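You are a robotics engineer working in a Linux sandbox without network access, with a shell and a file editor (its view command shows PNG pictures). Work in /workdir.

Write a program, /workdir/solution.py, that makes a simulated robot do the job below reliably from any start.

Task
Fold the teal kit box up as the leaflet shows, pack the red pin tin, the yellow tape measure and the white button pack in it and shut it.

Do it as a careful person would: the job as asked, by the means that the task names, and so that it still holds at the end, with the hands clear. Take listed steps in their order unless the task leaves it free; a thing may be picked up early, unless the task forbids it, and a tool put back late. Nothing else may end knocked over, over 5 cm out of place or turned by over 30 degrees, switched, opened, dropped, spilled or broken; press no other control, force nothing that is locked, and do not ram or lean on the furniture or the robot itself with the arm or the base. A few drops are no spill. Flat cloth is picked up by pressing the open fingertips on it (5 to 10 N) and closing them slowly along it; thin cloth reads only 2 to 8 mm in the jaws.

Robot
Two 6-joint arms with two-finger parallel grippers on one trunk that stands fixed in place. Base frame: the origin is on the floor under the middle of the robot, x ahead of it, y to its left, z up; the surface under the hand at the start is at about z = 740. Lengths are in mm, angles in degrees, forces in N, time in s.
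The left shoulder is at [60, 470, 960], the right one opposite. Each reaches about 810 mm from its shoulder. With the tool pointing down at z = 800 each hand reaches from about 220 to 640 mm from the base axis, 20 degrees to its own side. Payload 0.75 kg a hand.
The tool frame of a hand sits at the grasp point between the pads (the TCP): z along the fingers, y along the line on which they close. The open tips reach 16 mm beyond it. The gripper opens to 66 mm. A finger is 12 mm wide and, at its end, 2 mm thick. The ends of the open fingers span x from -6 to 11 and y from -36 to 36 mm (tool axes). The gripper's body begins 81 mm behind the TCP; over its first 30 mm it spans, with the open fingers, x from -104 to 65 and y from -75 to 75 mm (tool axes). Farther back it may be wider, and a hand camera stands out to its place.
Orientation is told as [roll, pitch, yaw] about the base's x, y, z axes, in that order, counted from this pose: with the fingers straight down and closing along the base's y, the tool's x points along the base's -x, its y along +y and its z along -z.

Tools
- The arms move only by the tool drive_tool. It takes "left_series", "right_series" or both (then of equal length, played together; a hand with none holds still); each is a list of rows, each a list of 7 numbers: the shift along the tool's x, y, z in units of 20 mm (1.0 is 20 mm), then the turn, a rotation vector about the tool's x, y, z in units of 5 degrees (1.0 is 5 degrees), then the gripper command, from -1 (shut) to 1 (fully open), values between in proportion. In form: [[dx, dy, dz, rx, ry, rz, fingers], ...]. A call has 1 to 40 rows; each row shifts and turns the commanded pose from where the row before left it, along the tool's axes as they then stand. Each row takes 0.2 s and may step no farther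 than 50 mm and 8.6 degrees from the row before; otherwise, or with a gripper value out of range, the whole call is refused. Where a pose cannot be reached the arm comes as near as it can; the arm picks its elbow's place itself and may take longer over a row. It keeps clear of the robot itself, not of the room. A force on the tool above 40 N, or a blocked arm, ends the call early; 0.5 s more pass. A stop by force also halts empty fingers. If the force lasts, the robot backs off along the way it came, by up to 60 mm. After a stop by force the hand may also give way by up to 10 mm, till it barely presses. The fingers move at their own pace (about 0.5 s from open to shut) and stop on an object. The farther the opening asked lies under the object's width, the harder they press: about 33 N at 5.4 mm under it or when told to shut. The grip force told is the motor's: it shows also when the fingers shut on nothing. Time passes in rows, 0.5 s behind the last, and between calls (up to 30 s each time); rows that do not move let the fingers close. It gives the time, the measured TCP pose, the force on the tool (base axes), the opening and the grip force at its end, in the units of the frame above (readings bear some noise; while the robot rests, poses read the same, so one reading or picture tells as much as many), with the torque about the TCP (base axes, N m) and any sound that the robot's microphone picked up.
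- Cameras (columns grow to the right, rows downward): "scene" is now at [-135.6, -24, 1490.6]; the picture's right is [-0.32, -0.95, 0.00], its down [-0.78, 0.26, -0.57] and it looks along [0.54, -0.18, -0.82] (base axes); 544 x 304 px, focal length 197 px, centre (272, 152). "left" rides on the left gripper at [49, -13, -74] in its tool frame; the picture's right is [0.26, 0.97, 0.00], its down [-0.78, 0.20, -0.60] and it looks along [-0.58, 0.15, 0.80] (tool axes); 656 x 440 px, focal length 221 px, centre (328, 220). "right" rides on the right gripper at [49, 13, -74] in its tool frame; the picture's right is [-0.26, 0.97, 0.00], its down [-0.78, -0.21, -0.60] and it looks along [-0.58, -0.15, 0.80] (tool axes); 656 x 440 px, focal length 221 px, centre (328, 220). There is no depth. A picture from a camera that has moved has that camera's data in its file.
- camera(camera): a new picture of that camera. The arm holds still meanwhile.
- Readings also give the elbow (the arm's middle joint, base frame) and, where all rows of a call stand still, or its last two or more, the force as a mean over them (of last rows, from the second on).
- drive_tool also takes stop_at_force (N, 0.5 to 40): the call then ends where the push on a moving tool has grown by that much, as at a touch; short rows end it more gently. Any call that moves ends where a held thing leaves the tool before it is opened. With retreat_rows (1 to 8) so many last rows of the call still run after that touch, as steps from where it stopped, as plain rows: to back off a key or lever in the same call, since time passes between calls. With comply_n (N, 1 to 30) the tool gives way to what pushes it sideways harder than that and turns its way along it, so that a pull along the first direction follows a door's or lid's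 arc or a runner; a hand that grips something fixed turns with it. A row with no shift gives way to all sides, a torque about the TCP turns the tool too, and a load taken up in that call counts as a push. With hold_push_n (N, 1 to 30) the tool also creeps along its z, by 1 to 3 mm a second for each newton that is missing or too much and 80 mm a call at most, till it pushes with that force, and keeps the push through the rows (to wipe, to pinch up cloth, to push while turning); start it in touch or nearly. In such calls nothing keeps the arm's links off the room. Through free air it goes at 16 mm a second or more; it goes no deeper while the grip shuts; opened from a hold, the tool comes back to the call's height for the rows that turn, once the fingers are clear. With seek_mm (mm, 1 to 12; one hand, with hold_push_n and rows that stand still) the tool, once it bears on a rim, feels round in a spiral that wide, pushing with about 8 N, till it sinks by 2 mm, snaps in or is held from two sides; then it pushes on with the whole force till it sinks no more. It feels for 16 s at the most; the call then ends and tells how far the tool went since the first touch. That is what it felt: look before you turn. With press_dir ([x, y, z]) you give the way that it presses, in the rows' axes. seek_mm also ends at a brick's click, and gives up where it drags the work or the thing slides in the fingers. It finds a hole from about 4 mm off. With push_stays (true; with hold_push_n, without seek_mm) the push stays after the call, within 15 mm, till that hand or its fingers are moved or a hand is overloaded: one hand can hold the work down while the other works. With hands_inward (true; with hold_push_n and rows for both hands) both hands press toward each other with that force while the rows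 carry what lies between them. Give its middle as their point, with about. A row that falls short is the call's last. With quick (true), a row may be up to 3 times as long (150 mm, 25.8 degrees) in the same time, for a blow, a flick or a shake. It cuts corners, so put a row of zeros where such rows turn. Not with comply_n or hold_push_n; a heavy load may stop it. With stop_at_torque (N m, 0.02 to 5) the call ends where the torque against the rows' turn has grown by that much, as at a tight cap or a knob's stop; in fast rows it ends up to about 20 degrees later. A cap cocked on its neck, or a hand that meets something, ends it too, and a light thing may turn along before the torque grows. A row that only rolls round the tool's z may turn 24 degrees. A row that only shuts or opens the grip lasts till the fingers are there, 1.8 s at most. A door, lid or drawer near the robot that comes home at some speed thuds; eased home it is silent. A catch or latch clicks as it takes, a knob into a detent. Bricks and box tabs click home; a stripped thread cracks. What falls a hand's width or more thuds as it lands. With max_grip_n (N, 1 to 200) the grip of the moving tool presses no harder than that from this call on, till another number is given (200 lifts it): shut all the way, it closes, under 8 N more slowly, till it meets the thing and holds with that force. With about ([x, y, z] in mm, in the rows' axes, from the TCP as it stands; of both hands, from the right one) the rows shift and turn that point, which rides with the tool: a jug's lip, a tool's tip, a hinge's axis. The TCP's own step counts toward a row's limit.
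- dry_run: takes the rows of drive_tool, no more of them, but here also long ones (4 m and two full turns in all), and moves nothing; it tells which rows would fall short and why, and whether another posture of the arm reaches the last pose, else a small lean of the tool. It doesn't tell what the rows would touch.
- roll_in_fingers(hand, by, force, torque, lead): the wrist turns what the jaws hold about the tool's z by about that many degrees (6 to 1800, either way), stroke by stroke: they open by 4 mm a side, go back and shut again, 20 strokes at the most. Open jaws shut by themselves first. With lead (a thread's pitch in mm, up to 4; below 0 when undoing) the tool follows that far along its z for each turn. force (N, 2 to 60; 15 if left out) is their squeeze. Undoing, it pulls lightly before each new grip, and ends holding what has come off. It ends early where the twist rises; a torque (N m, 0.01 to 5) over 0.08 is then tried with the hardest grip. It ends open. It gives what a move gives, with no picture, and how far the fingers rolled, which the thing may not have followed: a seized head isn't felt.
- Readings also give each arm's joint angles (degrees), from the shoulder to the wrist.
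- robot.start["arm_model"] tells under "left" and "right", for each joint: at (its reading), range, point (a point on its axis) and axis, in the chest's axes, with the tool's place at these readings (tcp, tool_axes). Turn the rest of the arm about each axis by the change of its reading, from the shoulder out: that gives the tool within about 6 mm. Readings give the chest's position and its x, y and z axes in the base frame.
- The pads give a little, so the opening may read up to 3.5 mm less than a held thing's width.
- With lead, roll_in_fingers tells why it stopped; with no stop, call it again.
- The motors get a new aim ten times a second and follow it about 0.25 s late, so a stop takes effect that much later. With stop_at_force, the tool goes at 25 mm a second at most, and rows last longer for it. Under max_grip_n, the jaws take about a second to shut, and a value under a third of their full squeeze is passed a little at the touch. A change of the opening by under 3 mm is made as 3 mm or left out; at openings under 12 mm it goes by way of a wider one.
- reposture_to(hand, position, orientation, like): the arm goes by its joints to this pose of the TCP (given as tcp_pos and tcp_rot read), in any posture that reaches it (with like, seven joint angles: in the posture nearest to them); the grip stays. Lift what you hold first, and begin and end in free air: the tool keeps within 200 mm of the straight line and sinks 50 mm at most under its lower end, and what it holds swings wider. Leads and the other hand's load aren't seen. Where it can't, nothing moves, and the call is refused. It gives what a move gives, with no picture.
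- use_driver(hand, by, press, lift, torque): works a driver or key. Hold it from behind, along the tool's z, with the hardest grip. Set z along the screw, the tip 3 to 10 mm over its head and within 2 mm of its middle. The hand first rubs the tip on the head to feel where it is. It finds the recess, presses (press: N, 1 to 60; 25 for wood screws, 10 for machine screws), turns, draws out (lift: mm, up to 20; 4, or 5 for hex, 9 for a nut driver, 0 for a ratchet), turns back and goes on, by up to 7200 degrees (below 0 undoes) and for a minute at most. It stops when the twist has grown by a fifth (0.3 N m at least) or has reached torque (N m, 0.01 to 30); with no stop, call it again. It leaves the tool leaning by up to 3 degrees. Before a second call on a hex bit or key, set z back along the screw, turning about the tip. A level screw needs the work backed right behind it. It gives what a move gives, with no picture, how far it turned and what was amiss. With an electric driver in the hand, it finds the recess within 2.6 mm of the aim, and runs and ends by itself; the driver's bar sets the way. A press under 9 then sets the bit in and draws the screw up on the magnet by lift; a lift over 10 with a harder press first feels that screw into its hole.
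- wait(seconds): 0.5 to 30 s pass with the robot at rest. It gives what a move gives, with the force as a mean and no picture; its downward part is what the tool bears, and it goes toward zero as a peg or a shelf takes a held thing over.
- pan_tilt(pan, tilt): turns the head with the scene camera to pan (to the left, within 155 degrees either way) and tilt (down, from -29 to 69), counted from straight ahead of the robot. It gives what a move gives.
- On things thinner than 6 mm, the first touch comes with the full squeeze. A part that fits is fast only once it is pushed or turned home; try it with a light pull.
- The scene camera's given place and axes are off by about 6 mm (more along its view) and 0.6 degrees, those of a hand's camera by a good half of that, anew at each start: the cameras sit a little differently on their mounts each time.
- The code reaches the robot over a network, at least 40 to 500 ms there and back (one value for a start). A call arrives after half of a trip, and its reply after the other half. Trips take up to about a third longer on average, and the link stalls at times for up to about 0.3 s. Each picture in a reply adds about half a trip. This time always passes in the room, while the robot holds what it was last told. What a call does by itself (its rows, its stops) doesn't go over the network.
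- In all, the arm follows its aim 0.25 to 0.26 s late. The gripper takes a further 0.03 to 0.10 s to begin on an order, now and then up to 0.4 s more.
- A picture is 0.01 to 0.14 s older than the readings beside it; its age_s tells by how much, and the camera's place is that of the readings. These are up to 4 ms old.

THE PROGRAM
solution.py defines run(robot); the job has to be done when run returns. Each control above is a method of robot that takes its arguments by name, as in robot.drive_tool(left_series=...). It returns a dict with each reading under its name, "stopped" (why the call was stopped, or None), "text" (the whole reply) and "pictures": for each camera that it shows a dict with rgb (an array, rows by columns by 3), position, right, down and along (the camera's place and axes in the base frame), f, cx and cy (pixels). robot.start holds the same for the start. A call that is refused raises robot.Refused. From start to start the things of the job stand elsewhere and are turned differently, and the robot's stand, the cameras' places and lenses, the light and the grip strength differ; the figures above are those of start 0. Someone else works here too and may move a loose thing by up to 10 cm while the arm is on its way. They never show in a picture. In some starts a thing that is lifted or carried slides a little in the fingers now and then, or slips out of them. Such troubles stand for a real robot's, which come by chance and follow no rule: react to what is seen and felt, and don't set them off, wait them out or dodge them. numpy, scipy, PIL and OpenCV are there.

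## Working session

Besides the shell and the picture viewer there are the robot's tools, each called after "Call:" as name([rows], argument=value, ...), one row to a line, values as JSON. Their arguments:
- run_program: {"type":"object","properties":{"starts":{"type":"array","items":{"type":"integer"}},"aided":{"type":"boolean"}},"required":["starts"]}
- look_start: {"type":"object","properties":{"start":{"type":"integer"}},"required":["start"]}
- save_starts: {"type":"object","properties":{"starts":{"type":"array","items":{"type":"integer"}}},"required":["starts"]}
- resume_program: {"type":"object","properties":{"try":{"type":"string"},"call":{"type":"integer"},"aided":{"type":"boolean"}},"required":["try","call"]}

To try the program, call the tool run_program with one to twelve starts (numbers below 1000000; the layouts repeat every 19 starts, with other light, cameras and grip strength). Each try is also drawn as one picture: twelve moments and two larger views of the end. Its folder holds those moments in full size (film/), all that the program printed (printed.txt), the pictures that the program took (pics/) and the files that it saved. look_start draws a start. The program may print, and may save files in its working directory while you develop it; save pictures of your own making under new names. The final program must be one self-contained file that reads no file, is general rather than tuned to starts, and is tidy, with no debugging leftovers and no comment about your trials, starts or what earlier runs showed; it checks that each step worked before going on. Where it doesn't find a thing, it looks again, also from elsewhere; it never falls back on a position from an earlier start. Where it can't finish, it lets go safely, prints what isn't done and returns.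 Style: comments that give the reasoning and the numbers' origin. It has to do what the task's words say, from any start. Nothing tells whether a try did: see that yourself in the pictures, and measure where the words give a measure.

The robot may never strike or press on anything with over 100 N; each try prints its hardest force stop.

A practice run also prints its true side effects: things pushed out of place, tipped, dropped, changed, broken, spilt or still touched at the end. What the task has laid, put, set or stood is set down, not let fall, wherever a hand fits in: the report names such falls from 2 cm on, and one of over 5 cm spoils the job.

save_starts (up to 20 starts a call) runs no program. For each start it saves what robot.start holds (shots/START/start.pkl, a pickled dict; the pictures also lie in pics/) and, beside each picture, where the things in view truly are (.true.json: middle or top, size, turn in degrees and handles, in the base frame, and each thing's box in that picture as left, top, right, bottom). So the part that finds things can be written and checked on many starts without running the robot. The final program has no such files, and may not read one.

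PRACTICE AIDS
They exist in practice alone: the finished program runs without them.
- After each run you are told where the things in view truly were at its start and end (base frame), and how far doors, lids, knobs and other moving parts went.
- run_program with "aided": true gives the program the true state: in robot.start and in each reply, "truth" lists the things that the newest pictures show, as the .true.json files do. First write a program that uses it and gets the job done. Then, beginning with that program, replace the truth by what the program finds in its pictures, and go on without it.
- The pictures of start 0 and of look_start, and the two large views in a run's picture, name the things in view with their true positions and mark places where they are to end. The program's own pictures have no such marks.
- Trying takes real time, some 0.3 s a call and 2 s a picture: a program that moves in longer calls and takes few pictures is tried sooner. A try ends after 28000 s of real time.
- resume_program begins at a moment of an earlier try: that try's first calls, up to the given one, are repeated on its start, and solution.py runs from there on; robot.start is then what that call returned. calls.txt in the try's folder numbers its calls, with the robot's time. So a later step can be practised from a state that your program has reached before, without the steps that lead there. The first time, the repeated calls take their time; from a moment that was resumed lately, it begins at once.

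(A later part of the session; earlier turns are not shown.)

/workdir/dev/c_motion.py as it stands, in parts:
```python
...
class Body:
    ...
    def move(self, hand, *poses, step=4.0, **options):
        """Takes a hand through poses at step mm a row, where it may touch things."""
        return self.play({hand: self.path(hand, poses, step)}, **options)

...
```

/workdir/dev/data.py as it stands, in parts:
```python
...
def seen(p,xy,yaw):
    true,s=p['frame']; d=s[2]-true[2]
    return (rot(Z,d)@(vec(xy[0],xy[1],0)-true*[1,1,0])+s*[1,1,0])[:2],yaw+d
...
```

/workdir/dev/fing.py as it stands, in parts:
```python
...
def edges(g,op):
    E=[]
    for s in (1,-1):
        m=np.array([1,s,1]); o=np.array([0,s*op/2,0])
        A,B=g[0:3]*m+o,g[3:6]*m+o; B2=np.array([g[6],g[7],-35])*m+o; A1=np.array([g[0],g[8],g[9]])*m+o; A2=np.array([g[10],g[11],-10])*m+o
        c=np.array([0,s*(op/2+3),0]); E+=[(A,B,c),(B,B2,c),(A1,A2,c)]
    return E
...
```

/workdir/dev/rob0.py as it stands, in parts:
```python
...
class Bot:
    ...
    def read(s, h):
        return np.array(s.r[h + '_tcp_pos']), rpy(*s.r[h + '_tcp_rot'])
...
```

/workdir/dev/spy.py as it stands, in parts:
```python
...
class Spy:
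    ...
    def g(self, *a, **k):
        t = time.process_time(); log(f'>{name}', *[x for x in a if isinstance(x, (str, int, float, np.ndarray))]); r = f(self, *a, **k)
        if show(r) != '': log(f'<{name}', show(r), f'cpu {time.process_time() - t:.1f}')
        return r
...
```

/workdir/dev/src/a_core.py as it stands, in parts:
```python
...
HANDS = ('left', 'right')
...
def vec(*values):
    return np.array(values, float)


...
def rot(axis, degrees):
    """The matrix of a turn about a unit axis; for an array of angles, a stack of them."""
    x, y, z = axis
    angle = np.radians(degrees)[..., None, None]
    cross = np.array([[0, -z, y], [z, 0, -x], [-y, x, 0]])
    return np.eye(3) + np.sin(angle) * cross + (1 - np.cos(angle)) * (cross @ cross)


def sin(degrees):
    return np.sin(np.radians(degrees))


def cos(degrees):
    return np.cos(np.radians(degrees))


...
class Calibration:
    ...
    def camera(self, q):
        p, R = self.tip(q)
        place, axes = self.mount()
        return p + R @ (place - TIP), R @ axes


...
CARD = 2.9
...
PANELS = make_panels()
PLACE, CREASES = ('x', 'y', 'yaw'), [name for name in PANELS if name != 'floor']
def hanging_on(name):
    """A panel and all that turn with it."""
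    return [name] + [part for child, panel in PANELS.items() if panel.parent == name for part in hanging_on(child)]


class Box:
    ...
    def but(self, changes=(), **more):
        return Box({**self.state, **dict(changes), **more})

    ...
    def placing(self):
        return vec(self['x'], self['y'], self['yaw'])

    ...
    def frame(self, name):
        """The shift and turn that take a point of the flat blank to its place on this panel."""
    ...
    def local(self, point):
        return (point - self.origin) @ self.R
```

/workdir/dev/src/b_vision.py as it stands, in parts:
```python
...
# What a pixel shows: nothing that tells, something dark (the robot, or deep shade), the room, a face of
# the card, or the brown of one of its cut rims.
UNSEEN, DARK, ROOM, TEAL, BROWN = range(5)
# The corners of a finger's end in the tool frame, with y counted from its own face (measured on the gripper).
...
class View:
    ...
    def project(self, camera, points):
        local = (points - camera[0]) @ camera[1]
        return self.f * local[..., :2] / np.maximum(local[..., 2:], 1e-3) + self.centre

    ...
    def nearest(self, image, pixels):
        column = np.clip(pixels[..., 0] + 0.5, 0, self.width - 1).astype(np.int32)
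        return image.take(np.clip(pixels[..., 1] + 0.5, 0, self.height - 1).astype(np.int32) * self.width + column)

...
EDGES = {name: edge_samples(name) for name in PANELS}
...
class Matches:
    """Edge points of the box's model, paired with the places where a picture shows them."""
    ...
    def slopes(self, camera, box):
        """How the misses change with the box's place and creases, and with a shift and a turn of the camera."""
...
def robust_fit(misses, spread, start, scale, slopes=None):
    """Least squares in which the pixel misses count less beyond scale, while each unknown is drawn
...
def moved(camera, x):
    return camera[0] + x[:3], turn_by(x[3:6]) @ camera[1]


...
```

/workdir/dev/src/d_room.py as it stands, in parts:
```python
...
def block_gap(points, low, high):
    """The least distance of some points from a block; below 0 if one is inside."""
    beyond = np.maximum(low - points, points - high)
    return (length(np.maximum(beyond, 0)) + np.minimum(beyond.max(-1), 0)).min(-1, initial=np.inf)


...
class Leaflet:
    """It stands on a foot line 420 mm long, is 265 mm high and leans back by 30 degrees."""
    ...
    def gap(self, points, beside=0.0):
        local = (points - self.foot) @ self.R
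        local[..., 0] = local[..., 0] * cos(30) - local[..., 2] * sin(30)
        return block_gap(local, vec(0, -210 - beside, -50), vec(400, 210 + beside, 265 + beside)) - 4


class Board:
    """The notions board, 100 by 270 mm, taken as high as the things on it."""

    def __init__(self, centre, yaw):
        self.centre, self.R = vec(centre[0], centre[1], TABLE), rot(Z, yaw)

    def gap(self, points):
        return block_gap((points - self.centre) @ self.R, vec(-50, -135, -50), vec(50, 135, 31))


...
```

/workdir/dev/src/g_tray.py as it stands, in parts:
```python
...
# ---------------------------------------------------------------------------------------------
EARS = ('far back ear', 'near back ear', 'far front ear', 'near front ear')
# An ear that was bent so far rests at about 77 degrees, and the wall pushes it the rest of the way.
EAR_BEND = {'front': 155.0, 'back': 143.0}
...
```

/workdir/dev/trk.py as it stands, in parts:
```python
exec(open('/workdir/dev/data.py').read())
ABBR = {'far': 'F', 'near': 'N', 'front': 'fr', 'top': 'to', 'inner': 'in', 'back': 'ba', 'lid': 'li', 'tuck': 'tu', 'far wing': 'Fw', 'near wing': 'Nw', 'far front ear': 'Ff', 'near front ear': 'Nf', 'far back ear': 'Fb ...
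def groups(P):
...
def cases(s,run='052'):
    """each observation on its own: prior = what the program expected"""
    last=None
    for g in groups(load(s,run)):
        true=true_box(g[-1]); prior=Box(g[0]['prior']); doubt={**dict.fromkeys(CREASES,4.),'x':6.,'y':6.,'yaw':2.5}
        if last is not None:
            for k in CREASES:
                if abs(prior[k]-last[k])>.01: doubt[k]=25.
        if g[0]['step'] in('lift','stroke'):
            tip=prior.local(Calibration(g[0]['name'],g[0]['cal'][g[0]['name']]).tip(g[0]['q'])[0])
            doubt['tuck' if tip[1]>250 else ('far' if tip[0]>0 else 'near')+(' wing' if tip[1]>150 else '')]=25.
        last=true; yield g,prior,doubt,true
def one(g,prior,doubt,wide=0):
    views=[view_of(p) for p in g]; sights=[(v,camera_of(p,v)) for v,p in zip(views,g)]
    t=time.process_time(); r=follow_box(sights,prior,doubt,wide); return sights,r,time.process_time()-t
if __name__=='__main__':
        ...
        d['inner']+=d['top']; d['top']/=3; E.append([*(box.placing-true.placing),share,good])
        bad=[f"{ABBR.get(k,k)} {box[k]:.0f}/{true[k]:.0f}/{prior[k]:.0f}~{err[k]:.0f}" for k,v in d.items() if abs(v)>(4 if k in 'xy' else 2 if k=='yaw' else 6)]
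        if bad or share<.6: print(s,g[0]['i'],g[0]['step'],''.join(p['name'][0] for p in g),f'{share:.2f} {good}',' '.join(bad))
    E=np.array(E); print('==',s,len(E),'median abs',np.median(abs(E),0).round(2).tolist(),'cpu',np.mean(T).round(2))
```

```bash
cd /workdir/dev; cat > src/b_watch.py <<'E'


# ---------------------------------------------------------------------------------------------
# Following the box. After each step its place and creases are searched for about what the step
# should have left, and then fitted. A sight is a view with the camera that took it.
# ---------------------------------------------------------------------------------------------
# What speaks for an edge: rows by what shows just inside it, columns by what shows just outside.
EVIDENCE = np.zeros((6, 6), np.float32)
EVIDENCE[ROOM], EVIDENCE[TEAL] = -1, (0.2, 0.4, 1, 0, 1, 0.2)
# How far the edges move (mm) for each degree of a crease, or each unit of the placing.
LEVERS = {**dict.fromkeys(CREASES, 0.9), 'x': 1, 'y': 1, 'yaw': 2.6, 'front': 1.5, 'back': 3.0, 'lid': 2.6}
EARS = ('far back ear', 'near back ear', 'far front ear', 'near front ear')
# The angles at which a crease can be at rest.
RESTS = {**dict.fromkeys(CREASES, (-4, 98)), **dict.fromkeys(EARS, (-45, 125)), 'inner': (-10, 120), 'lid': (-20, 98)}
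# Creases that are searched together, since either moves the same edges.
SEARCHES = [('far',), ('near',), *zip(EARS), ('front', 'top'), ('top', 'inner'), ('back', 'lid'), ('far wing',), ('near wing',), ('tuck',)]


def shape_in(view, camera, corners):
    """The convex outline of some points in a picture, as far as they lie in front of the camera."""
    depth = view.depth(camera, corners) - 15
    a, b = np.nonzero((depth[:, None] > 0) & (depth < 0))
    cuts = corners[a] + (corners[b] - corners[a]) * (depth[a] / (depth[a] - depth[b]))[:, None]
    pixels = np.round(view.project(camera, np.vstack([corners[depth > 0], cuts]))).astype(np.int32)
    return cv2.convexHull(pixels) if len(pixels) else np.zeros((1, 1, 2), np.int32)


class Clues:
    """What a picture shows of some panels: the teal and the rims that the box's other, known panels do not explain."""

    def __init__(self, view, camera, box, known):
        self.view, self.camera = view, camera
        faces, rims = np.zeros((2, view.height, view.width), np.uint8)
        for name in known:
            p, R = box.frame(name)
            corners = np.array([(*corner, height) for corner in PANELS[name].outline for height in (0, CARD)])
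            shape = shape_in(view, camera, p + corners @ R.T)
            cv2.polylines(cv2.fillConvexPoly(faces, shape, 1), [shape], True, 1, 3)
            cv2.polylines(rims, [shape], True, int(R[2, 2] < 0.9), 9 if view.name in HANDS else 3)
        self.kind = np.where(faces & (view.kind == TEAL), np.uint8(KNOWN), view.kind)
        self.rim = np.minimum(cv2.dilate(view.rim, np.ones((3, 3))) / 12, 1) * (1 - rims)

    def shown(self, image, local):
        return self.view.nearest(image, local[..., :2] * (self.view.f / np.maximum(local[..., 2:], 1e-3)) + np.float32(self.view.centre))

    def agreement(self, boxes, name, blur):
        """How well a panel of each of a stack of boxes agrees with the picture, where it may be off by blur mm.
        One panel may hide another, so only bare room inside a panel counts against it."""
        (p, R), every = boxes.frame(name), int(np.clip(blur / 1.5, 2, 4))
        middle, out, cut = (part[::every] for part in EDGES[name])
        origin = np.float32((p - self.camera[0]) @ self.camera[1])[..., None, :]
        axes = np.float32(np.swapaxes(R, -1, -2) @ self.camera[1])
        middle, out, normal = origin + np.float32(middle) @ axes, np.float32(out) @ axes, axes[..., 2:, :]
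        face = middle - normal * np.sign(np.sum(origin * normal, -1, keepdims=True)) * CARD / 2
        step = out * np.maximum(middle[..., 2:] * 1.5 / self.view.f, np.float32(blur))
        score = EVIDENCE.take(self.shown(self.kind, face - step) * len(EVIDENCE) + self.shown(self.kind, face + step))
        if blur < 5:
            score += self.shown(self.rim, middle) * (cut & (np.sum(middle * out, -1) < 0))
        return score.sum(-1) * every / 2


def search(sights, box, doubt, keys, names, known=(), least=0.0):
    """Searches some of the box's values on a coarse grid and then on a fine one, by the look of some panels.
    The less a value is in doubt, the more it takes to change it."""
    clues = [Clues(view, camera, box, known) for view, camera in sights]
    levers, found = np.array([LEVERS[key] for key in keys]), box
    spans = np.maximum(np.minimum([3.5 * doubt[key] for key in keys], 100) * levers, least)
    # The grid's step (mm) is as fine as some hundred trials allow.
    step = max(2.5, (np.prod(2 * spans) / (600 + 50 * least)) ** (1 / len(keys)))
    while True:
        grid = np.meshgrid(*[found[key] + np.arange(-n, n + 1) * step / lever for key, n, lever in zip(keys, np.ceil(spans / step), levers)])
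        trials = found.but({key: np.clip(values.ravel(), *RESTS.get(key, (-np.inf, np.inf))) for key, values in zip(keys, grid)})
        score = sum(clue.agreement(trials, name, max(2.5, 0.8 * step)) for clue in clues for name in names)
        score = score - sum(((trials[key] - box[key]) / max(doubt[key], least / lever)) ** 2 for key, lever in zip(keys, levers))
        found = found.but({key: trials[key][score.argmax()] for key in keys})
        if step < 3:
            return found
        spans, step = np.full(len(keys), step), max(2.5, step / 3)


def fit_box(sights, box, doubt):
    """Fits the box, and a small error of each camera, to the edges. Gives the box, its values' standard errors,
    the cameras' errors, and the share and the number of the model's edge points that the pictures bear out."""
    keys = [*PLACE, *CREASES]
    # What the calibration leaves: about 1.5 mm and 0.3 degrees for a hand's camera; the scene camera does not move.
    spread = np.concatenate([[doubt[key] for key in keys]] + [[1.5] * 3 + [0.3 if view.name in HANDS else 0.1] * 3 for view, _ in sights])

    def unpack(x):
        errors = x[len(keys):].reshape(-1, 6)
        return [moved(camera, error) for (_, camera), error in zip(sights, errors)], box.but({key: box[key] + d for key, d in zip(keys, x)})

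    def misses(x):
        cameras, placed = unpack(x)
        return np.concatenate([m.misses(camera, placed) for m, camera in zip(matches, cameras)])

    x = np.zeros(len(spread))
    for reach in (8, 5, 3):
        cameras, placed = unpack(x)
        matches = [Matches(view, camera, placed, reach if view.name in HANDS else reach / 2) for (view, _), camera in zip(sights, cameras)]
        by_box, by_camera = zip(*[m.slopes(camera, placed) for m, camera in zip(matches, cameras)])
        x, errors = robust_fit(misses, spread, x, reach / 3, np.hstack([np.vstack(by_box), block_diag(*by_camera)]))
    good = np.sum(np.abs(misses(x)) < 1.2)
    return unpack(x)[1], dict(zip(keys, errors)), x[len(keys):].reshape(-1, 6), good / max(sum(m.due for m in matches), 1), good


def follow_box(sights, box, doubt, wide=0.0):
    """Finds the box near where it should be, or within wide mm of that. Gives what fit_box gives."""
    loose = {part for name in CREASES if doubt[name] > 10 for part in hanging_on(name)}
    found = search(sights, box, doubt, PLACE, [name for name in PANELS if name not in loose], least=wide)
    for keys in SEARCHES:
        moving = hanging_on(keys[0])
        if max(doubt[key] for key in keys) > 2:
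            # Panels on a loose crease that is searched later would mislead.
            later = {part for name in hanging_on(keys[-1])[1:] if doubt[name] > 10 and name != 'inner' for part in hanging_on(name)}
            found = search(sights, found, doubt, keys, [name for name in moving if name not in later],
                           [name for name in PANELS if name not in loose and name not in moving])
            loose -= set(moving) - later
    return fit_box(sights, found, doubt)
E
python3 - <<'E'
s=open('/workdir/dev/src/b_vision.py').read()
s=s.replace('''# the card, or the brown of one of its cut rims.
UNSEEN, DARK, ROOM, TEAL, BROWN = range(5)''','''# the card, the brown of one of its cut rims, or card that is already accounted for.
UNSEEN, DARK, ROOM, TEAL, BROWN, KNOWN = range(6)''')
open('/workdir/dev/src/b_vision.py','w').write(s)
s=open('/workdir/dev/src/g_tray.py').read()
s=s.replace("EARS = ('far back ear', 'near back ear', 'far front ear', 'near front ear')\n",""); open('/workdir/dev/src/g_tray.py','w').write(s)
s=open('/workdir/dev/src/d_room.py').read()
s=s.replace('''        return block_gap(local, vec(0, -210 - beside, -50), vec(400, 210 + beside, 265 + beside)) - 4
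''','''        return block_gap(local, vec(0, -210 - beside, -50), vec(400, 210 + beside, 265 + beside)) - 4

    def corners(self):
        return self.foot + np.array([(z / cos(30) * sin(30), y, z) for y in (-210, 210) for z in (0, 265)]) @ self.R.T

    def blank_out(self, view, camera):
        """Its drawings are teal as well; patches of teal that lie wholly on it are not to be taken for the box."""
        sheet = cv2.fillConvexPoly(np.zeros_like(view.kind), shape_in(view, camera, self.corners()), 1)
        count, patches = cv2.connectedComponents(np.uint8(view.kind == TEAL), connectivity=4)
        on, off = (np.bincount(patches[sheet == side], minlength=count) for side in (1, 0))
        view.kind[(patches > 0) & (on > 20 * off)[patches]] = DARK
''')
open('/workdir/dev/src/d_room.py','w').write(s)
s=open('/workdir/dev/trk.py').read()
s=s.replace("""        last=true;""","""            if g[0]['step']=='stroke':
                for e in EARS:
                    if doubt[PANELS[e].parent]>20: doubt[e]=20.
        if last is not None and last['front']>86 and last['top']+last['inner']>172 and g[0]['step']!='lock_front':
            for k in ('far','near','front','top','inner',*EARS[2:]): doubt[k]=1.
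        last=true;""").replace("""    t=time.process_time(); r=""","""    t=g[-1]['things'].get('box leaflet')
    if t:
        L=Leaflet(*seen(g[-1],vec(*t['centre'])-rot(Z,t['yaw']+90)@X*96,t['yaw']+90))
        for v,c in sights: L.blank_out(v,c)
    t=time.process_time(); r=""").replace("""if abs(v)>(4 if k in 'xy' else 2 if k=='yaw' else 6)]""","""if abs(v)>(4 if k in 'xy' else 2 if k=='yaw' else 7)]""").replace("if bad or share<.6","if bad or share<.5")
open('/workdir/dev/trk.py','w').write(s)
E
python3 trk.py 47 31 2>&1 | cut -c1-200
```

```text
47 26 stroke l 0.88 107 Ff 14/-33/-0~3 Fb 0/-33/0~20
47 37 stroke l 0.91 131 Nb 0/-26/0~20
47 89 lock_front r 0.91 146 N 77/89/77~4 x 366/362/362~2
47 90 lock_front lrs 0.70 595 to 65/87/90~4 in 77/92/90~17
47 94 lift l 0.77 186 Fw -6/6/0~4
47 143 raise_back l 0.31 58 li 3/13/0~3
47 150 raise_back l 0.46 59 y 83/87/80~2
== 47 80 median abs [0.72, 0.42, 0.3, 0.83, 306.0] cpu 0.42
31 35 push_ear lrs 0.71 415 Nf -11/-21/-21~3
31 47 push_ear rls 0.78 475 N 86/78/78~1
31 53 push_ear rls 0.88 510 Nf 77/84/85~2
31 65 lock_front r 0.84 138 Ff 82/90/82~2 N 78/89/78~4
31 66 lock_front lrs 0.84 770 to 60/91/90~4
31 70 lift l 0.70 216 Fw 10/2/0~3
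31 89 lift l 0.96 50 x 418/422/418~2
31 90 lift l 0.96 51 x 415/422/422~4
31 91 lift l 0.55 82 tu 94/44/55~2 x 430/425/422~3 y 9/-24/-2~2
31 97 raise_back l 0.23 19 ba 11/3/26~2 li 0/12/0~3 x 423/427/425~5
31 98 raise_back lrs 0.59 337 Nw 81/88/88~1
31 110 raise_back l 0.74 98 Nw 81/88/88~1
31 111 raise_back lrs 0.63 389 Nw 79/88/88~1
31 132 push_shut lrs 0.17 140 ba 100/4/89~2 li 108/5/91~6 tu 94/48/89~25 x 411/406/429~2 y 14/-113/-17~2 yaw 5/-3/-5~1
31 141 push_shut lrs 0.21 169 ba 99/2/89~3 li 95/5/91~6 tu 75/62/89~25 x 376/365/406~2 y -95/-224/-113~2 yaw 0/-6/-3~1
== 31 66 median abs [1.3, 1.13, 0.26, 0.84, 284.0] cpu 0.38
```

```bash
cd /workdir/dev; (python3 trk.py 32 33 34 35 42 > /tmp/a.txt 2>&1 & python3 trk.py 36 37 39 40 48 > /tmp/b.txt 2>&1; wait); cat /tmp/a.txt /tmp/b.txt | grep -v push_shut | cut -c1-130
```

```text
32 18 stroke l 0.83 125 Fb 23/-4/-2~20 N 7/0/0~3 x 324/317/324~3
32 29 stroke l 0.87 122 Nb 0/-11/0~20
32 76 lock_front lrs 0.70 442 in -3/1/0~2
32 83 lift l 0.80 171 N 93/79/79~2
32 84 lift l 0.92 184 N 90/79/79~2
32 86 lift l 0.91 183 in 1/1/1~4
32 88 lift l 0.90 171 in 4/1/1~4
32 89 lift l 0.90 173 N 87/79/79~2
32 97 lift l 0.91 171 in 1/1/1~4
32 98 stroke l 0.91 203 in 4/1/1~4
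32 125 raise_back l 0.76 124 N 65/76/79~4
32 126 raise_back lrs 0.60 377 F 85/74/76~2 Fw 100/91/91~2 x 371/364/363~1 y 80/89/90~1
32 134 pack r 0.05 7 to 60/18/57~4 in 4/-2/1~4 x 373/416/364~3 y 120/276/89~3 yaw -13/8/-6~1
== 32 65 median abs [0.74, 0.64, 0.18, 0.83, 239.0] cpu 0.45
33 21 lift r 0.79 38 x 307/300/322~3
33 25 lift r 0.62 40 F 38/13/10~8 x 297/286/305~5
33 38 slide lrs 0.66 294 Ff 10/1/1~2
33 44 stroke r 0.70 66 F 75/49/85~5 N 8/0/0~4 x 312/291/310~4
33 51 get_ready l 0.99 120 in 1/-0/-0~3
33 63 stroke l 0.96 175 Nb 1/-32/1~20
33 100 get_ready lrs 0.87 578 N 85/74/74~1
33 103 lock_front lrs 0.76 393 F 91/83/77~2
33 115 lock_front r 0.92 147 N 74/89/74~4 x 376/370/370~2
33 147 stroke l 0.74 81 tu 79/60/61~3 x 373/368/370~2 y -22/-35/-29~3
33 149 get_ready lrs 0.64 536 tu 68/60/60~2 x 374/368/368~1
33 152 raise_back l 0.43 35 ba 10/2/26~2 li 3/14/0~3
33 153 raise_back lrs 0.58 340 x 375/368/368~1
33 156 slide lrs 0.70 525 Fw 106/92/92~2
33 159 slide lrs 0.73 547 Fw 103/92/92~2
33 162 get_ready lrs 0.64 505 tu 68/60/60~2 x 373/366/366~1 yaw -8/-10/-10~0
33 165 raise_back l 0.67 82 Nw 76/89/89~1
33 166 raise_back lrs 0.56 339 x 379/371/371~1
33 169 stages lrs 0.75 583 ba -9/2/2~1 li 33/18/18~2 Fw 99/92/92~1 x 379/371/371~1
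== 33 87 median abs [0.94, 1.04, 0.21, 0.78, 291.0] cpu 0.46
34 32 stroke l 0.90 146 Fb 0/-30/0~20
34 36 stages lrs 0.15 65 F 89/80/81~4 Fb -22/-30/-30~4 N 20/0/0~3 x 342/337/313~3 y 154/309/139~4 yaw -1/-4/-1~1
34 39 slide lrs 0.79 537 Ff -38/-29/-29~3
34 69 get_ready lrs 0.92 608 Nf 7/0/0~3
34 72 push_ear lrs 0.96 582 Ff -22/-15/-22~4
34 93 lock_front lrs 0.80 464 N 20/0/0~2 Nf -8/0/0~1
34 105 lock_front lrs 0.84 376 N 12/0/0~2
34 108 stages lrs 0.97 348 N 13/0/0~2
34 111 stages lrs 0.92 366 N 14/0/0~2
34 115 slide lrs 0.16 73 F 90/79/79~2 x 361/314/346~2 y 115/228/91~2 yaw 4/9/1~1
34 124 stages lrs 0.75 375 in 3/-2/-1~3
== 34 44 median abs [0.44, 0.7, 0.22, 0.83, 423.0] cpu 0.64
35 23 stroke l 0.89 141 Fb 0/-8/0~20
35 37 stroke l 0.95 186 Nb -28/-38/-25~20
35 71 lock_front lrs 0.73 497 in -7/1/0~4
35 74 get_ready lrs 0.77 645 in -6/1/1~2
35 77 lock_front r 0.87 145 Ff 82/90/84~2 x 378/373/372~2
35 78 lock_front lrs 0.85 765 to 119/70/90~11 in 67/107/90~12
35 90 lock_front r 0.97 144 x 387/380/380~2
35 91 lock_front lrs 0.86 762 in 113/107/90~4
35 94 lock_front lrs 0.85 786 to 118/70/90~10 in 68/107/90~11
35 117 slide lrs 0.52 423 fr 90/51/90~1 in 107/60/107~1
35 123 get_ready lrs 0.61 413 in 56/60/60~3
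35 133 raise_back l 0.45 74 x 395/387/386~3 y 54/63/61~2
35 134 raise_back lrs 0.65 440 Fw 106/92/92~1 x 397/388/387~1
35 142 pack r 0.90 241 in 57/55/55~3
== 35 66 median abs [0.7, 0.75, 0.44, 0.87, 365.5] cpu 0.46
42 40 stroke l 0.94 101 Ff 20/-6/-2~4
== 42 26 median abs [0.65, 0.52, 0.14, 0.8, 306.0] cpu 0.52
36 45 stroke l 0.84 134 Nb 0/-28/0~20
36 67 push_ear lrs 0.69 368 Nf -20/-28/-28~4
36 103 lock_front r 0.90 152 N 69/88/72~4 x 362/357/366~2
36 104 lock_front lrs 0.90 813 in 43/108/90~14
36 107 lock_front r 0.91 145 x 362/358/358~2
36 108 lock_front lrs 0.90 825 to 115/70/90~8 in 72/107/90~9
36 111 lock_front lrs 0.90 805 to 118/70/90~8 in 68/107/90~9
36 121 lift l 0.86 245 Fw 9/17/16~6
36 122 slide lrs 0.61 417 fr 90/52/90~1 in 107/61/107~1
36 125 slide lrs 0.80 517 in 57/61/61~3
36 130 lift l 0.82 213 Fw 52/33/42~3
36 131 stroke l 0.58 186 fr 42/52/52~2
36 138 get_ready l 0.96 231 N 92/82/82~1
36 139 lift l 0.95 234 N 90/82/82~2
36 166 raise_back l 0.46 54 fr 35/43/43~4 x 323/314/314~3 y 29/22/22~3 yaw -8/-12/-12~1
== 36 79 median abs [0.68, 0.6, 0.45, 0.82, 310.0] cpu 0.47
37 23 lift l 0.58 74 F 88/39/45~2 x 329/293/308~2 y 129/139/140~3
37 35 stroke l 0.87 91 Ff 19/-8/0~3 Fb 0/-8/0~20
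37 48 stroke l 0.98 155 Nb 0/-25/0~20
37 49 stroke l 0.95 167 Nb -22/-36/-25~20
37 114 lift l 0.84 195 Ff 3/-5/-5~1
37 115 slide lrs 0.77 461 in -3/-1/-1~4
37 133 stroke l 0.76 296 in 2/-1/-1~3
37 143 slide lrs 0.56 389 in -7/-1/-1~4
37 149 raise_back l 0.52 61 fr 10/0/0~4 in -4/-1/-1~4 F 66/77/82~4 x 309/316/314~3
37 150 raise_back lrs 0.46 251 ba 30/40/46~3 li 17/5/11~4 x 322/315/316~1 y 117/122/123~2
37 162 get_ready lrs 0.63 377 Fw 100/91/91~1 x 316/311/311~1 y 109/113/113~2
37 171 get_ready lrs 0.62 370 fr 12/4/4~4 Fw 100/91/91~1 Nf -8/-20/-20~1 x 317/310/310~1
== 37 80 median abs [0.55, 1.11, 0.33, 0.81, 257.5] cpu 0.48
39 25 stroke l 0.90 108 Fb 0/-7/0~20
39 39 slide lrs 0.17 104 F 92/83/84~3 x 384/404/351~2 y 318/511/339~2 yaw -14/-2/-8~0
39 42 stages lrs 0.86 661 tu -10/0/0~2
39 48 get_ready l 0.89 216 Ff -2/-10/-10~2 x 398/404/404~2
39 49 lift l 0.87 200 x 387/393/404~2
39 50 lift l 0.85 201 x 382/387/393~2
39 51 lift l 0.84 214 x 372/379/387~2
39 52 lift l 0.81 207 x 361/367/379~2
39 53 lift l 0.84 204 x 348/354/367~2
39 54 lift l 0.83 200 x 333/339/354~2
39 55 lift l 0.82 201 x 318/327/339~2
39 56 lift l 0.80 198 x 307/313/327~2
39 57 lift l 0.82 221 x 297/303/313~2
39 58 lift l 0.85 204 x 293/299/303~2
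39 59 lift l 0.86 194 x 287/293/299~2
39 60 lift l 0.84 192 x 285/291/293~2
39 61 lift l 0.83 202 x 284/290/291~2
39 62 lift l 0.84 207 x 281/287/290~2
39 63 stages lrs 0.81 392 x 284/288/287~2
== 39 40 median abs [1.86, 1.14, 0.26, 0.85, 201.0] cpu 0.35
40 22 lift l 0.61 73 F 82/42/47~4 x 442/412/432~4 y 100/92/98~4
40 23 stroke l 0.87 130 Ff 47/-10/0~5
40 25 stroke l 0.93 102 Ff 22/-11/-10~3 Fb 29/-11/-10~20
40 28 get_ready l 0.97 176 in -0/0/0~4
40 30 stroke l 0.77 183 Nb -5/-31/1~11
40 64 lock_front lrs 0.75 377 fr 16/8/10~1 in -0/1/0~4
40 73 get_ready lrs 0.91 545 in -9/1/1~3
40 76 stages lrs 0.48 316 fr 11/41/9~4
40 87 lift l 0.72 153 in -2/1/1~4
40 107 raise_back l 0.49 79 
40 114 raise_back l 0.26 32 ba 27/20/26~2 x 371/380/380~3 y 94/84/83~3
40 115 raise_back lrs 0.33 173 ba -9/37/46~2 li 50/8/11~4
40 120 pack r 0.09 11 fr 36/12/36~4 to 51/88/51~4 in 0/2/0~4 x 384/285/380~3 y 79/225/81~6 yaw 1/-3/6~2
40 124 get_ready lrs 0.88 515 tu 63/54/54~2
== 40 63 median abs [0.81, 1.25, 0.22, 0.85, 192.0] cpu 0.47
48 97 lock_front r 0.48 49 to 9/48/55~18 x 350/344/339~2
48 101 get_ready lrs 0.44 220 fr 36/26/31~2 li -13/0/0~3 Ff -15/-26/-26~1 y 91/70/127~2
48 104 get_ready lrs 0.37 197 F 88/80/80~2 x 350/357/351~1 y 44/11/70~2
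48 107 get_ready lrs 0.37 202 fr 19/29/26~2 in 2/-0/-0~3 Ff -12/-22/-22~1 x 366/372/357~2 y -11/-38/11~2
48 110 slide lrs 0.17 74 fr 28/46/29~3 F 87/77/80~2 x 364/339/372~2 y -17/3/-38~2 yaw 13/51/20~1
48 113 stages lrs 0.65 344 fr 47/0/46~2 to 63/93/55~3 in -2/4/-5~3
48 116 stages lrs 0.69 377 x 346/342/340~1
48 125 pack r 0.04 6 fr 0/11/0~4 to 95/56/95~4 in 6/1/6~4 x 340/221/343~4 y 17/117/1~3
48 126 stages lrs 0.57 317 li 8/-0/-0~4
== 48 47 median abs [2.48, 1.01, 0.53, 0.84, 377.0] cpu 0.63
```

```bash
cd /workdir/dev; ls; wc -l src/*.py; cat src/a_core.py
```

```text
a_core.py
all.sh
b_vision.py
ba.py
build.sh
c_motion.py
cal.py
data.py
deck.py
deck2.py
deck3.py
deck4.py
devtools.py
e1.py
env.py
ev.py
ev2.py
ev3.py
fing.py
hinges.py
kin.py
lg
lib.py
lib0.py
lib1.py
mont.py
off.py
old
r.py
r_full.py
r_probe2.py
rect.py
rob0.py
sec
spy.py
src
st.py
stiff.py
stub.py
test1.py
trk.py
trk2.py
trueposes.npy
truth.py
util.py
variant.py
x33.py
x34.py
   248 src/a_core.py
   335 src/b_vision.py
   118 src/b_watch.py
   218 src/c_motion.py
   196 src/d_room.py
   166 src/e_place.py
   205 src/f_stroke.py
   288 src/g_tray.py
   174 src/h_lid.py
    68 src/i_pack.py
    57 src/j_job.py
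  2073 total
import re

import cv2
import numpy as np
from scipy.linalg import block_diag
from scipy.ndimage import map_coordinates
from scipy.spatial.transform import Rotation

X, Y, Z = np.eye(3)
HANDS = ('left', 'right')
TABLE = 740.0


class Failed(Exception):
    """A step did not work, even when tried again."""


def vec(*values):
    return np.array(values, float)


def unit(v):
    return np.asarray(v, float) / np.linalg.norm(v)


def rot(axis, degrees):
    """The matrix of a turn about a unit axis; for an array of angles, a stack of them."""
    x, y, z = axis
    angle = np.radians(degrees)[..., None, None]
    cross = np.array([[0, -z, y], [z, 0, -x], [-y, x, 0]])
    return np.eye(3) + np.sin(angle) * cross + (1 - np.cos(angle)) * (cross @ cross)


def sin(degrees):
    return np.sin(np.radians(degrees))


def cos(degrees):
    return np.cos(np.radians(degrees))


def angle_of(y, x):
    return np.degrees(np.arctan2(y, x))


def length(v):
    return np.linalg.norm(v, axis=-1)


def turn_by(rotvec):
    return Rotation.from_rotvec(np.radians(rotvec)).as_matrix()


def turn_of(R):
    return np.degrees(Rotation.from_matrix(R).as_rotvec())


def wrap(degrees):
    return (degrees + 180.0) % 360.0 - 180.0


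# ---------------------------------------------------------------------------------------------
# The arms. Link lengths and joint ranges are those of robot.start["arm_model"].
# ---------------------------------------------------------------------------------------------
UPPER_ARM = vec(59.55, 0, 300)
FOREARM = 300.0
WRIST_TO_TCP = 199.8
# The elbow is kept 9 degrees short of the stretched arm, which it makes at 11, and the wrist 8 degrees
# short of straight, where its two rolls would whirl round.
JOINT_RANGE = np.array([[-175, 175], [-104, 70], [20, 178], [-175, 175], [8, 126], [-175, 175]], float)
FLANGE = np.array([[0, 0, 1], [0, 1, 0], [-1, 0, 0]], float)
FINGERS_DOWN = np.diag([-1.0, 1.0, -1.0])
# The middle of the fingers' ends in the tool frame. All poses of the plan are poses of this point.
TIP = vec(4.3, 0, 16.3)
SIDE = {'left': 1, 'right': -1}


def shoulder(hand):
    return vec(60, 470 * SIDE[hand], 960)


def chain(hand, q):
    """The TCP's place and axes, and a point and the axis of each joint, at the joint angles q."""
    s, p = SIDE[hand], shoulder(hand)
    R = rot(Z, -s * q[..., 0]) @ rot(Y, q[..., 1])
    joints = [(p, -s * Z), (p, R[..., 1])]
    p, R = p + R @ UPPER_ARM, R @ rot(Y, q[..., 2] - 90)
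    joints.append((p, R[..., 1]))
    p, R = p + FOREARM * R[..., 0], R @ rot(X, -s * q[..., 3])
    joints += [(p, -s * R[..., 0]), (p, R[..., 1])]
    R = R @ rot(Y, q[..., 4]) @ rot(X, -s * q[..., 5])
    joints.append((p, -s * R[..., 0]))
    return p + WRIST_TO_TCP * R[..., 0], R @ FLANGE, joints


def joint_angles(hand, p, R):
    """The joint angles, elbow up and wrist bent forward, that put the TCP at a pose. For a pose that
    is too far the arm comes out stretched, which lies beyond the elbow's range."""
    s = SIDE[hand]
    w = p - WRIST_TO_TCP * R[..., 2] - shoulder(hand)
    a, b = length(UPPER_ARM), FOREARM
    d = np.clip(length(w), 20, a + b - 1e-6)
    heading, rise = angle_of(w[..., 1], w[..., 0]), angle_of(w[..., 2], length(w[..., :2]))
    upper = rise + np.degrees(np.arccos((a * a + d * d - b * b) / (2 * a * d)))
    fore = rise - np.degrees(np.arccos((b * b + d * d - a * a) / (2 * b * d)))
    lift = 90 - upper - angle_of(UPPER_ARM[0], UPPER_ARM[2])
    M = rot(Y, fore) @ rot(Z, -heading) @ R @ FLANGE.T
    roll, spin = angle_of(M[..., 1, 0], -M[..., 2, 0]), angle_of(M[..., 0, 1], M[..., 0, 2])
    bend = angle_of(length(M[..., 0, 1:]), M[..., 0, 0])
    return np.stack([-s * heading, lift, 90 - fore - lift, -s * roll, bend, -s * spin], axis=-1)


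def read_pose(reply, hand):
    R = Rotation.from_euler('xyz', reply[hand + '_tcp_rot'], degrees=True).as_matrix() @ FINGERS_DOWN
    return np.array(reply[hand + '_tcp_pos'], float), R


class Calibration:
    """What lies between an arm's readings and its true pose: the zeros of its six joints (degrees),
    a shift of its foot (mm), and the shift and turn of the camera on its mount."""
    SPREAD = np.r_[[2.5] * 6, [5.0] * 3, [3.0] * 3, [0.3] * 3]

    def __init__(self, hand, values=None):
        self.hand = hand
        self.values = np.zeros(15) if values is None else values

    def tip(self, q):
        p, R, _ = chain(self.hand, q + self.values[:6])
        return p + self.values[6:9] + R @ TIP, R

    def joints(self, p, R):
        return joint_angles(self.hand, p - R @ TIP - self.values[6:9], R) - self.values[:6]

    def mount(self):
        """The camera's place and its axes (right, down, along) in the tool frame, as the task gives them."""
        s = SIDE[self.hand]
        along = unit(vec(-0.575, 0.1525 * s, 0.8038))
        right = unit(np.cross(along, Z) * -1)
        axes = np.column_stack([-right, np.cross(along, -right), along])
        return vec(49, -13 * s, -73.8) + self.values[9:12], turn_by(self.values[12:]) @ axes

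    def camera(self, q):
        p, R = self.tip(q)
        place, axes = self.mount()
        return p + R @ (place - TIP), R @ axes


# ---------------------------------------------------------------------------------------------
# The box. Its frame has u across the blank, v from the front wall toward the lid, and its origin
# on the table under the middle of the floor. The outlines are measured on the flat blank (mm).
# ---------------------------------------------------------------------------------------------
CARD = 2.9
HALF_WIDTH, HALF_DEPTH, WALL = 89.0, 76.6, 51.0
EAR_CREASE, EAR_END = 73.3, 132.5
TOP_CREASE, INNER_CREASE, INNER_END = -127.7, -134.4, -182.7
LID_CREASE, TUCK_CREASE, TUCK_END = 127.6, 271.3, 315.4
WING_CREASE, WING_END = 84.5, 127.7


class Panel:
    """A stiff piece of the blank. It turns about a crease that runs through a point, and lies on
    the outward side of it; a positive angle lifts it off the table."""

    def __init__(self, name, parent, crease, outward, outline):
        self.name, self.parent = name, parent
        self.crease, self.outward = vec(*crease, CARD / 2), vec(*outward, 0)
        self.axis = np.cross(self.outward, Z)
        outline = np.array(outline, float)
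        area = np.sum(outline[:, 0] * np.roll(outline[:, 1], -1) - outline[:, 1] * np.roll(outline[:, 0], -1))
        self.outline = outline if area > 0 else outline[::-1]


def make_panels():
    def both(half):
        return half + [(-u, v) for u, v in half[::-1]]

    panels = [
        Panel('floor', None, (0, 0), (0, 0), both([(89.8, -HALF_DEPTH), (89.8, HALF_DEPTH)])),
        Panel('front', 'floor', (0, -HALF_DEPTH), (0, -1), both([(89.8, TOP_CREASE), (89.8, -HALF_DEPTH)])),
        Panel('top', 'front', (0, TOP_CREASE), (0, -1), both([(89.8, INNER_CREASE), (89.8, TOP_CREASE)])),
        Panel('inner', 'top', (0, INNER_CREASE), (0, -1), both([(83.2, INNER_END), (86.1, INNER_CREASE)])),
        Panel('back', 'floor', (0, HALF_DEPTH), (0, 1), both([(89.8, HALF_DEPTH), (89.8, LID_CREASE)])),
        Panel('lid', 'back', (0, LID_CREASE), (0, 1), both([(85, LID_CREASE), (85, TUCK_CREASE)])),
        Panel('tuck', 'lid', (0, TUCK_CREASE), (0, 1), both([(80.3, TUCK_CREASE), (68.2, TUCK_END)]))]
    for name, s in (('far', 1), ('near', -1)):
        panels.append(Panel(name, 'floor', (s * HALF_WIDTH, 0), (s, 0), [
            (s * u, v) for u, v in [(HALF_WIDTH, -74), (140, -74), (140, 74), (HALF_WIDTH, 74)]]))
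        for end, t in (('front', -1), ('back', 1)):
            panels.append(Panel(f'{name} {end} ear', name, (0, t * EAR_CREASE), (0, t), [
                (s * u, t * v) for u, v in [(91.7, EAR_CREASE), (138.1, EAR_CREASE), (138.1, 112.7),
                                            (128.1, EAR_END), (91.7, EAR_END)]]))
        panels.append(Panel(f'{name} wing', 'lid', (s * WING_CREASE, 0), (s, 0), [
            (s * u, v) for u, v in [(WING_CREASE, 135.2), (96.8, 138.9), (108.8, 150), (118.1, 164.4),
                                    (WING_END, 181.5), (WING_END, 248.8), (WING_CREASE, 265.9)]]))
    return {panel.name: panel for panel in panels}


PANELS = make_panels()
PLACE, CREASES = ('x', 'y', 'yaw'), [name for name in PANELS if name != 'floor']


def hanging_on(name):
    """A panel and all that turn with it."""
    return [name] + [part for child, panel in PANELS.items() if panel.parent == name for part in hanging_on(child)]


class Box:
    """Where the box lies (x, y, yaw) and how far each crease is folded (degrees), by name. With arrays
    for some of these, it is a stack of boxes."""

    def __init__(self, state):
        self.state = {**dict.fromkeys(CREASES, 0.0), **state}
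        self.R = rot(Z, self.state['yaw'])
        self.origin = np.stack(np.broadcast_arrays(self.state['x'], self.state['y'], TABLE), -1)
        self._frames = {'floor': (self.origin, self.R)}

    def __getitem__(self, name):
        return self.state[name]

    def but(self, changes=(), **more):
        return Box({**self.state, **dict(changes), **more})

    @property
    def placing(self):
        return vec(self['x'], self['y'], self['yaw'])

    def placed(self, placing):
        return self.but(zip(PLACE, placing))

    def frame(self, name):
        """The shift and turn that take a point of the flat blank to its place on this panel."""
        if name not in self._frames:
            panel = PANELS[name]
            p, R = self.frame(panel.parent)
            turned = R @ rot(panel.axis, self.state[name])
            self._frames[name] = (p + (R - turned) @ panel.crease, turned)
        return self._frames[name]

    def at(self, u, v, height=0.0, panel='floor'):
        p, R = self.frame(panel)
        return p + R @ vec(u, v, height)

    def inward(self, panel):
        """The direction in which a push on a panel's outer face folds it."""
        return self.frame(panel)[1][:, 2]

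    def local(self, point):
        return (point - self.origin) @ self.R
```

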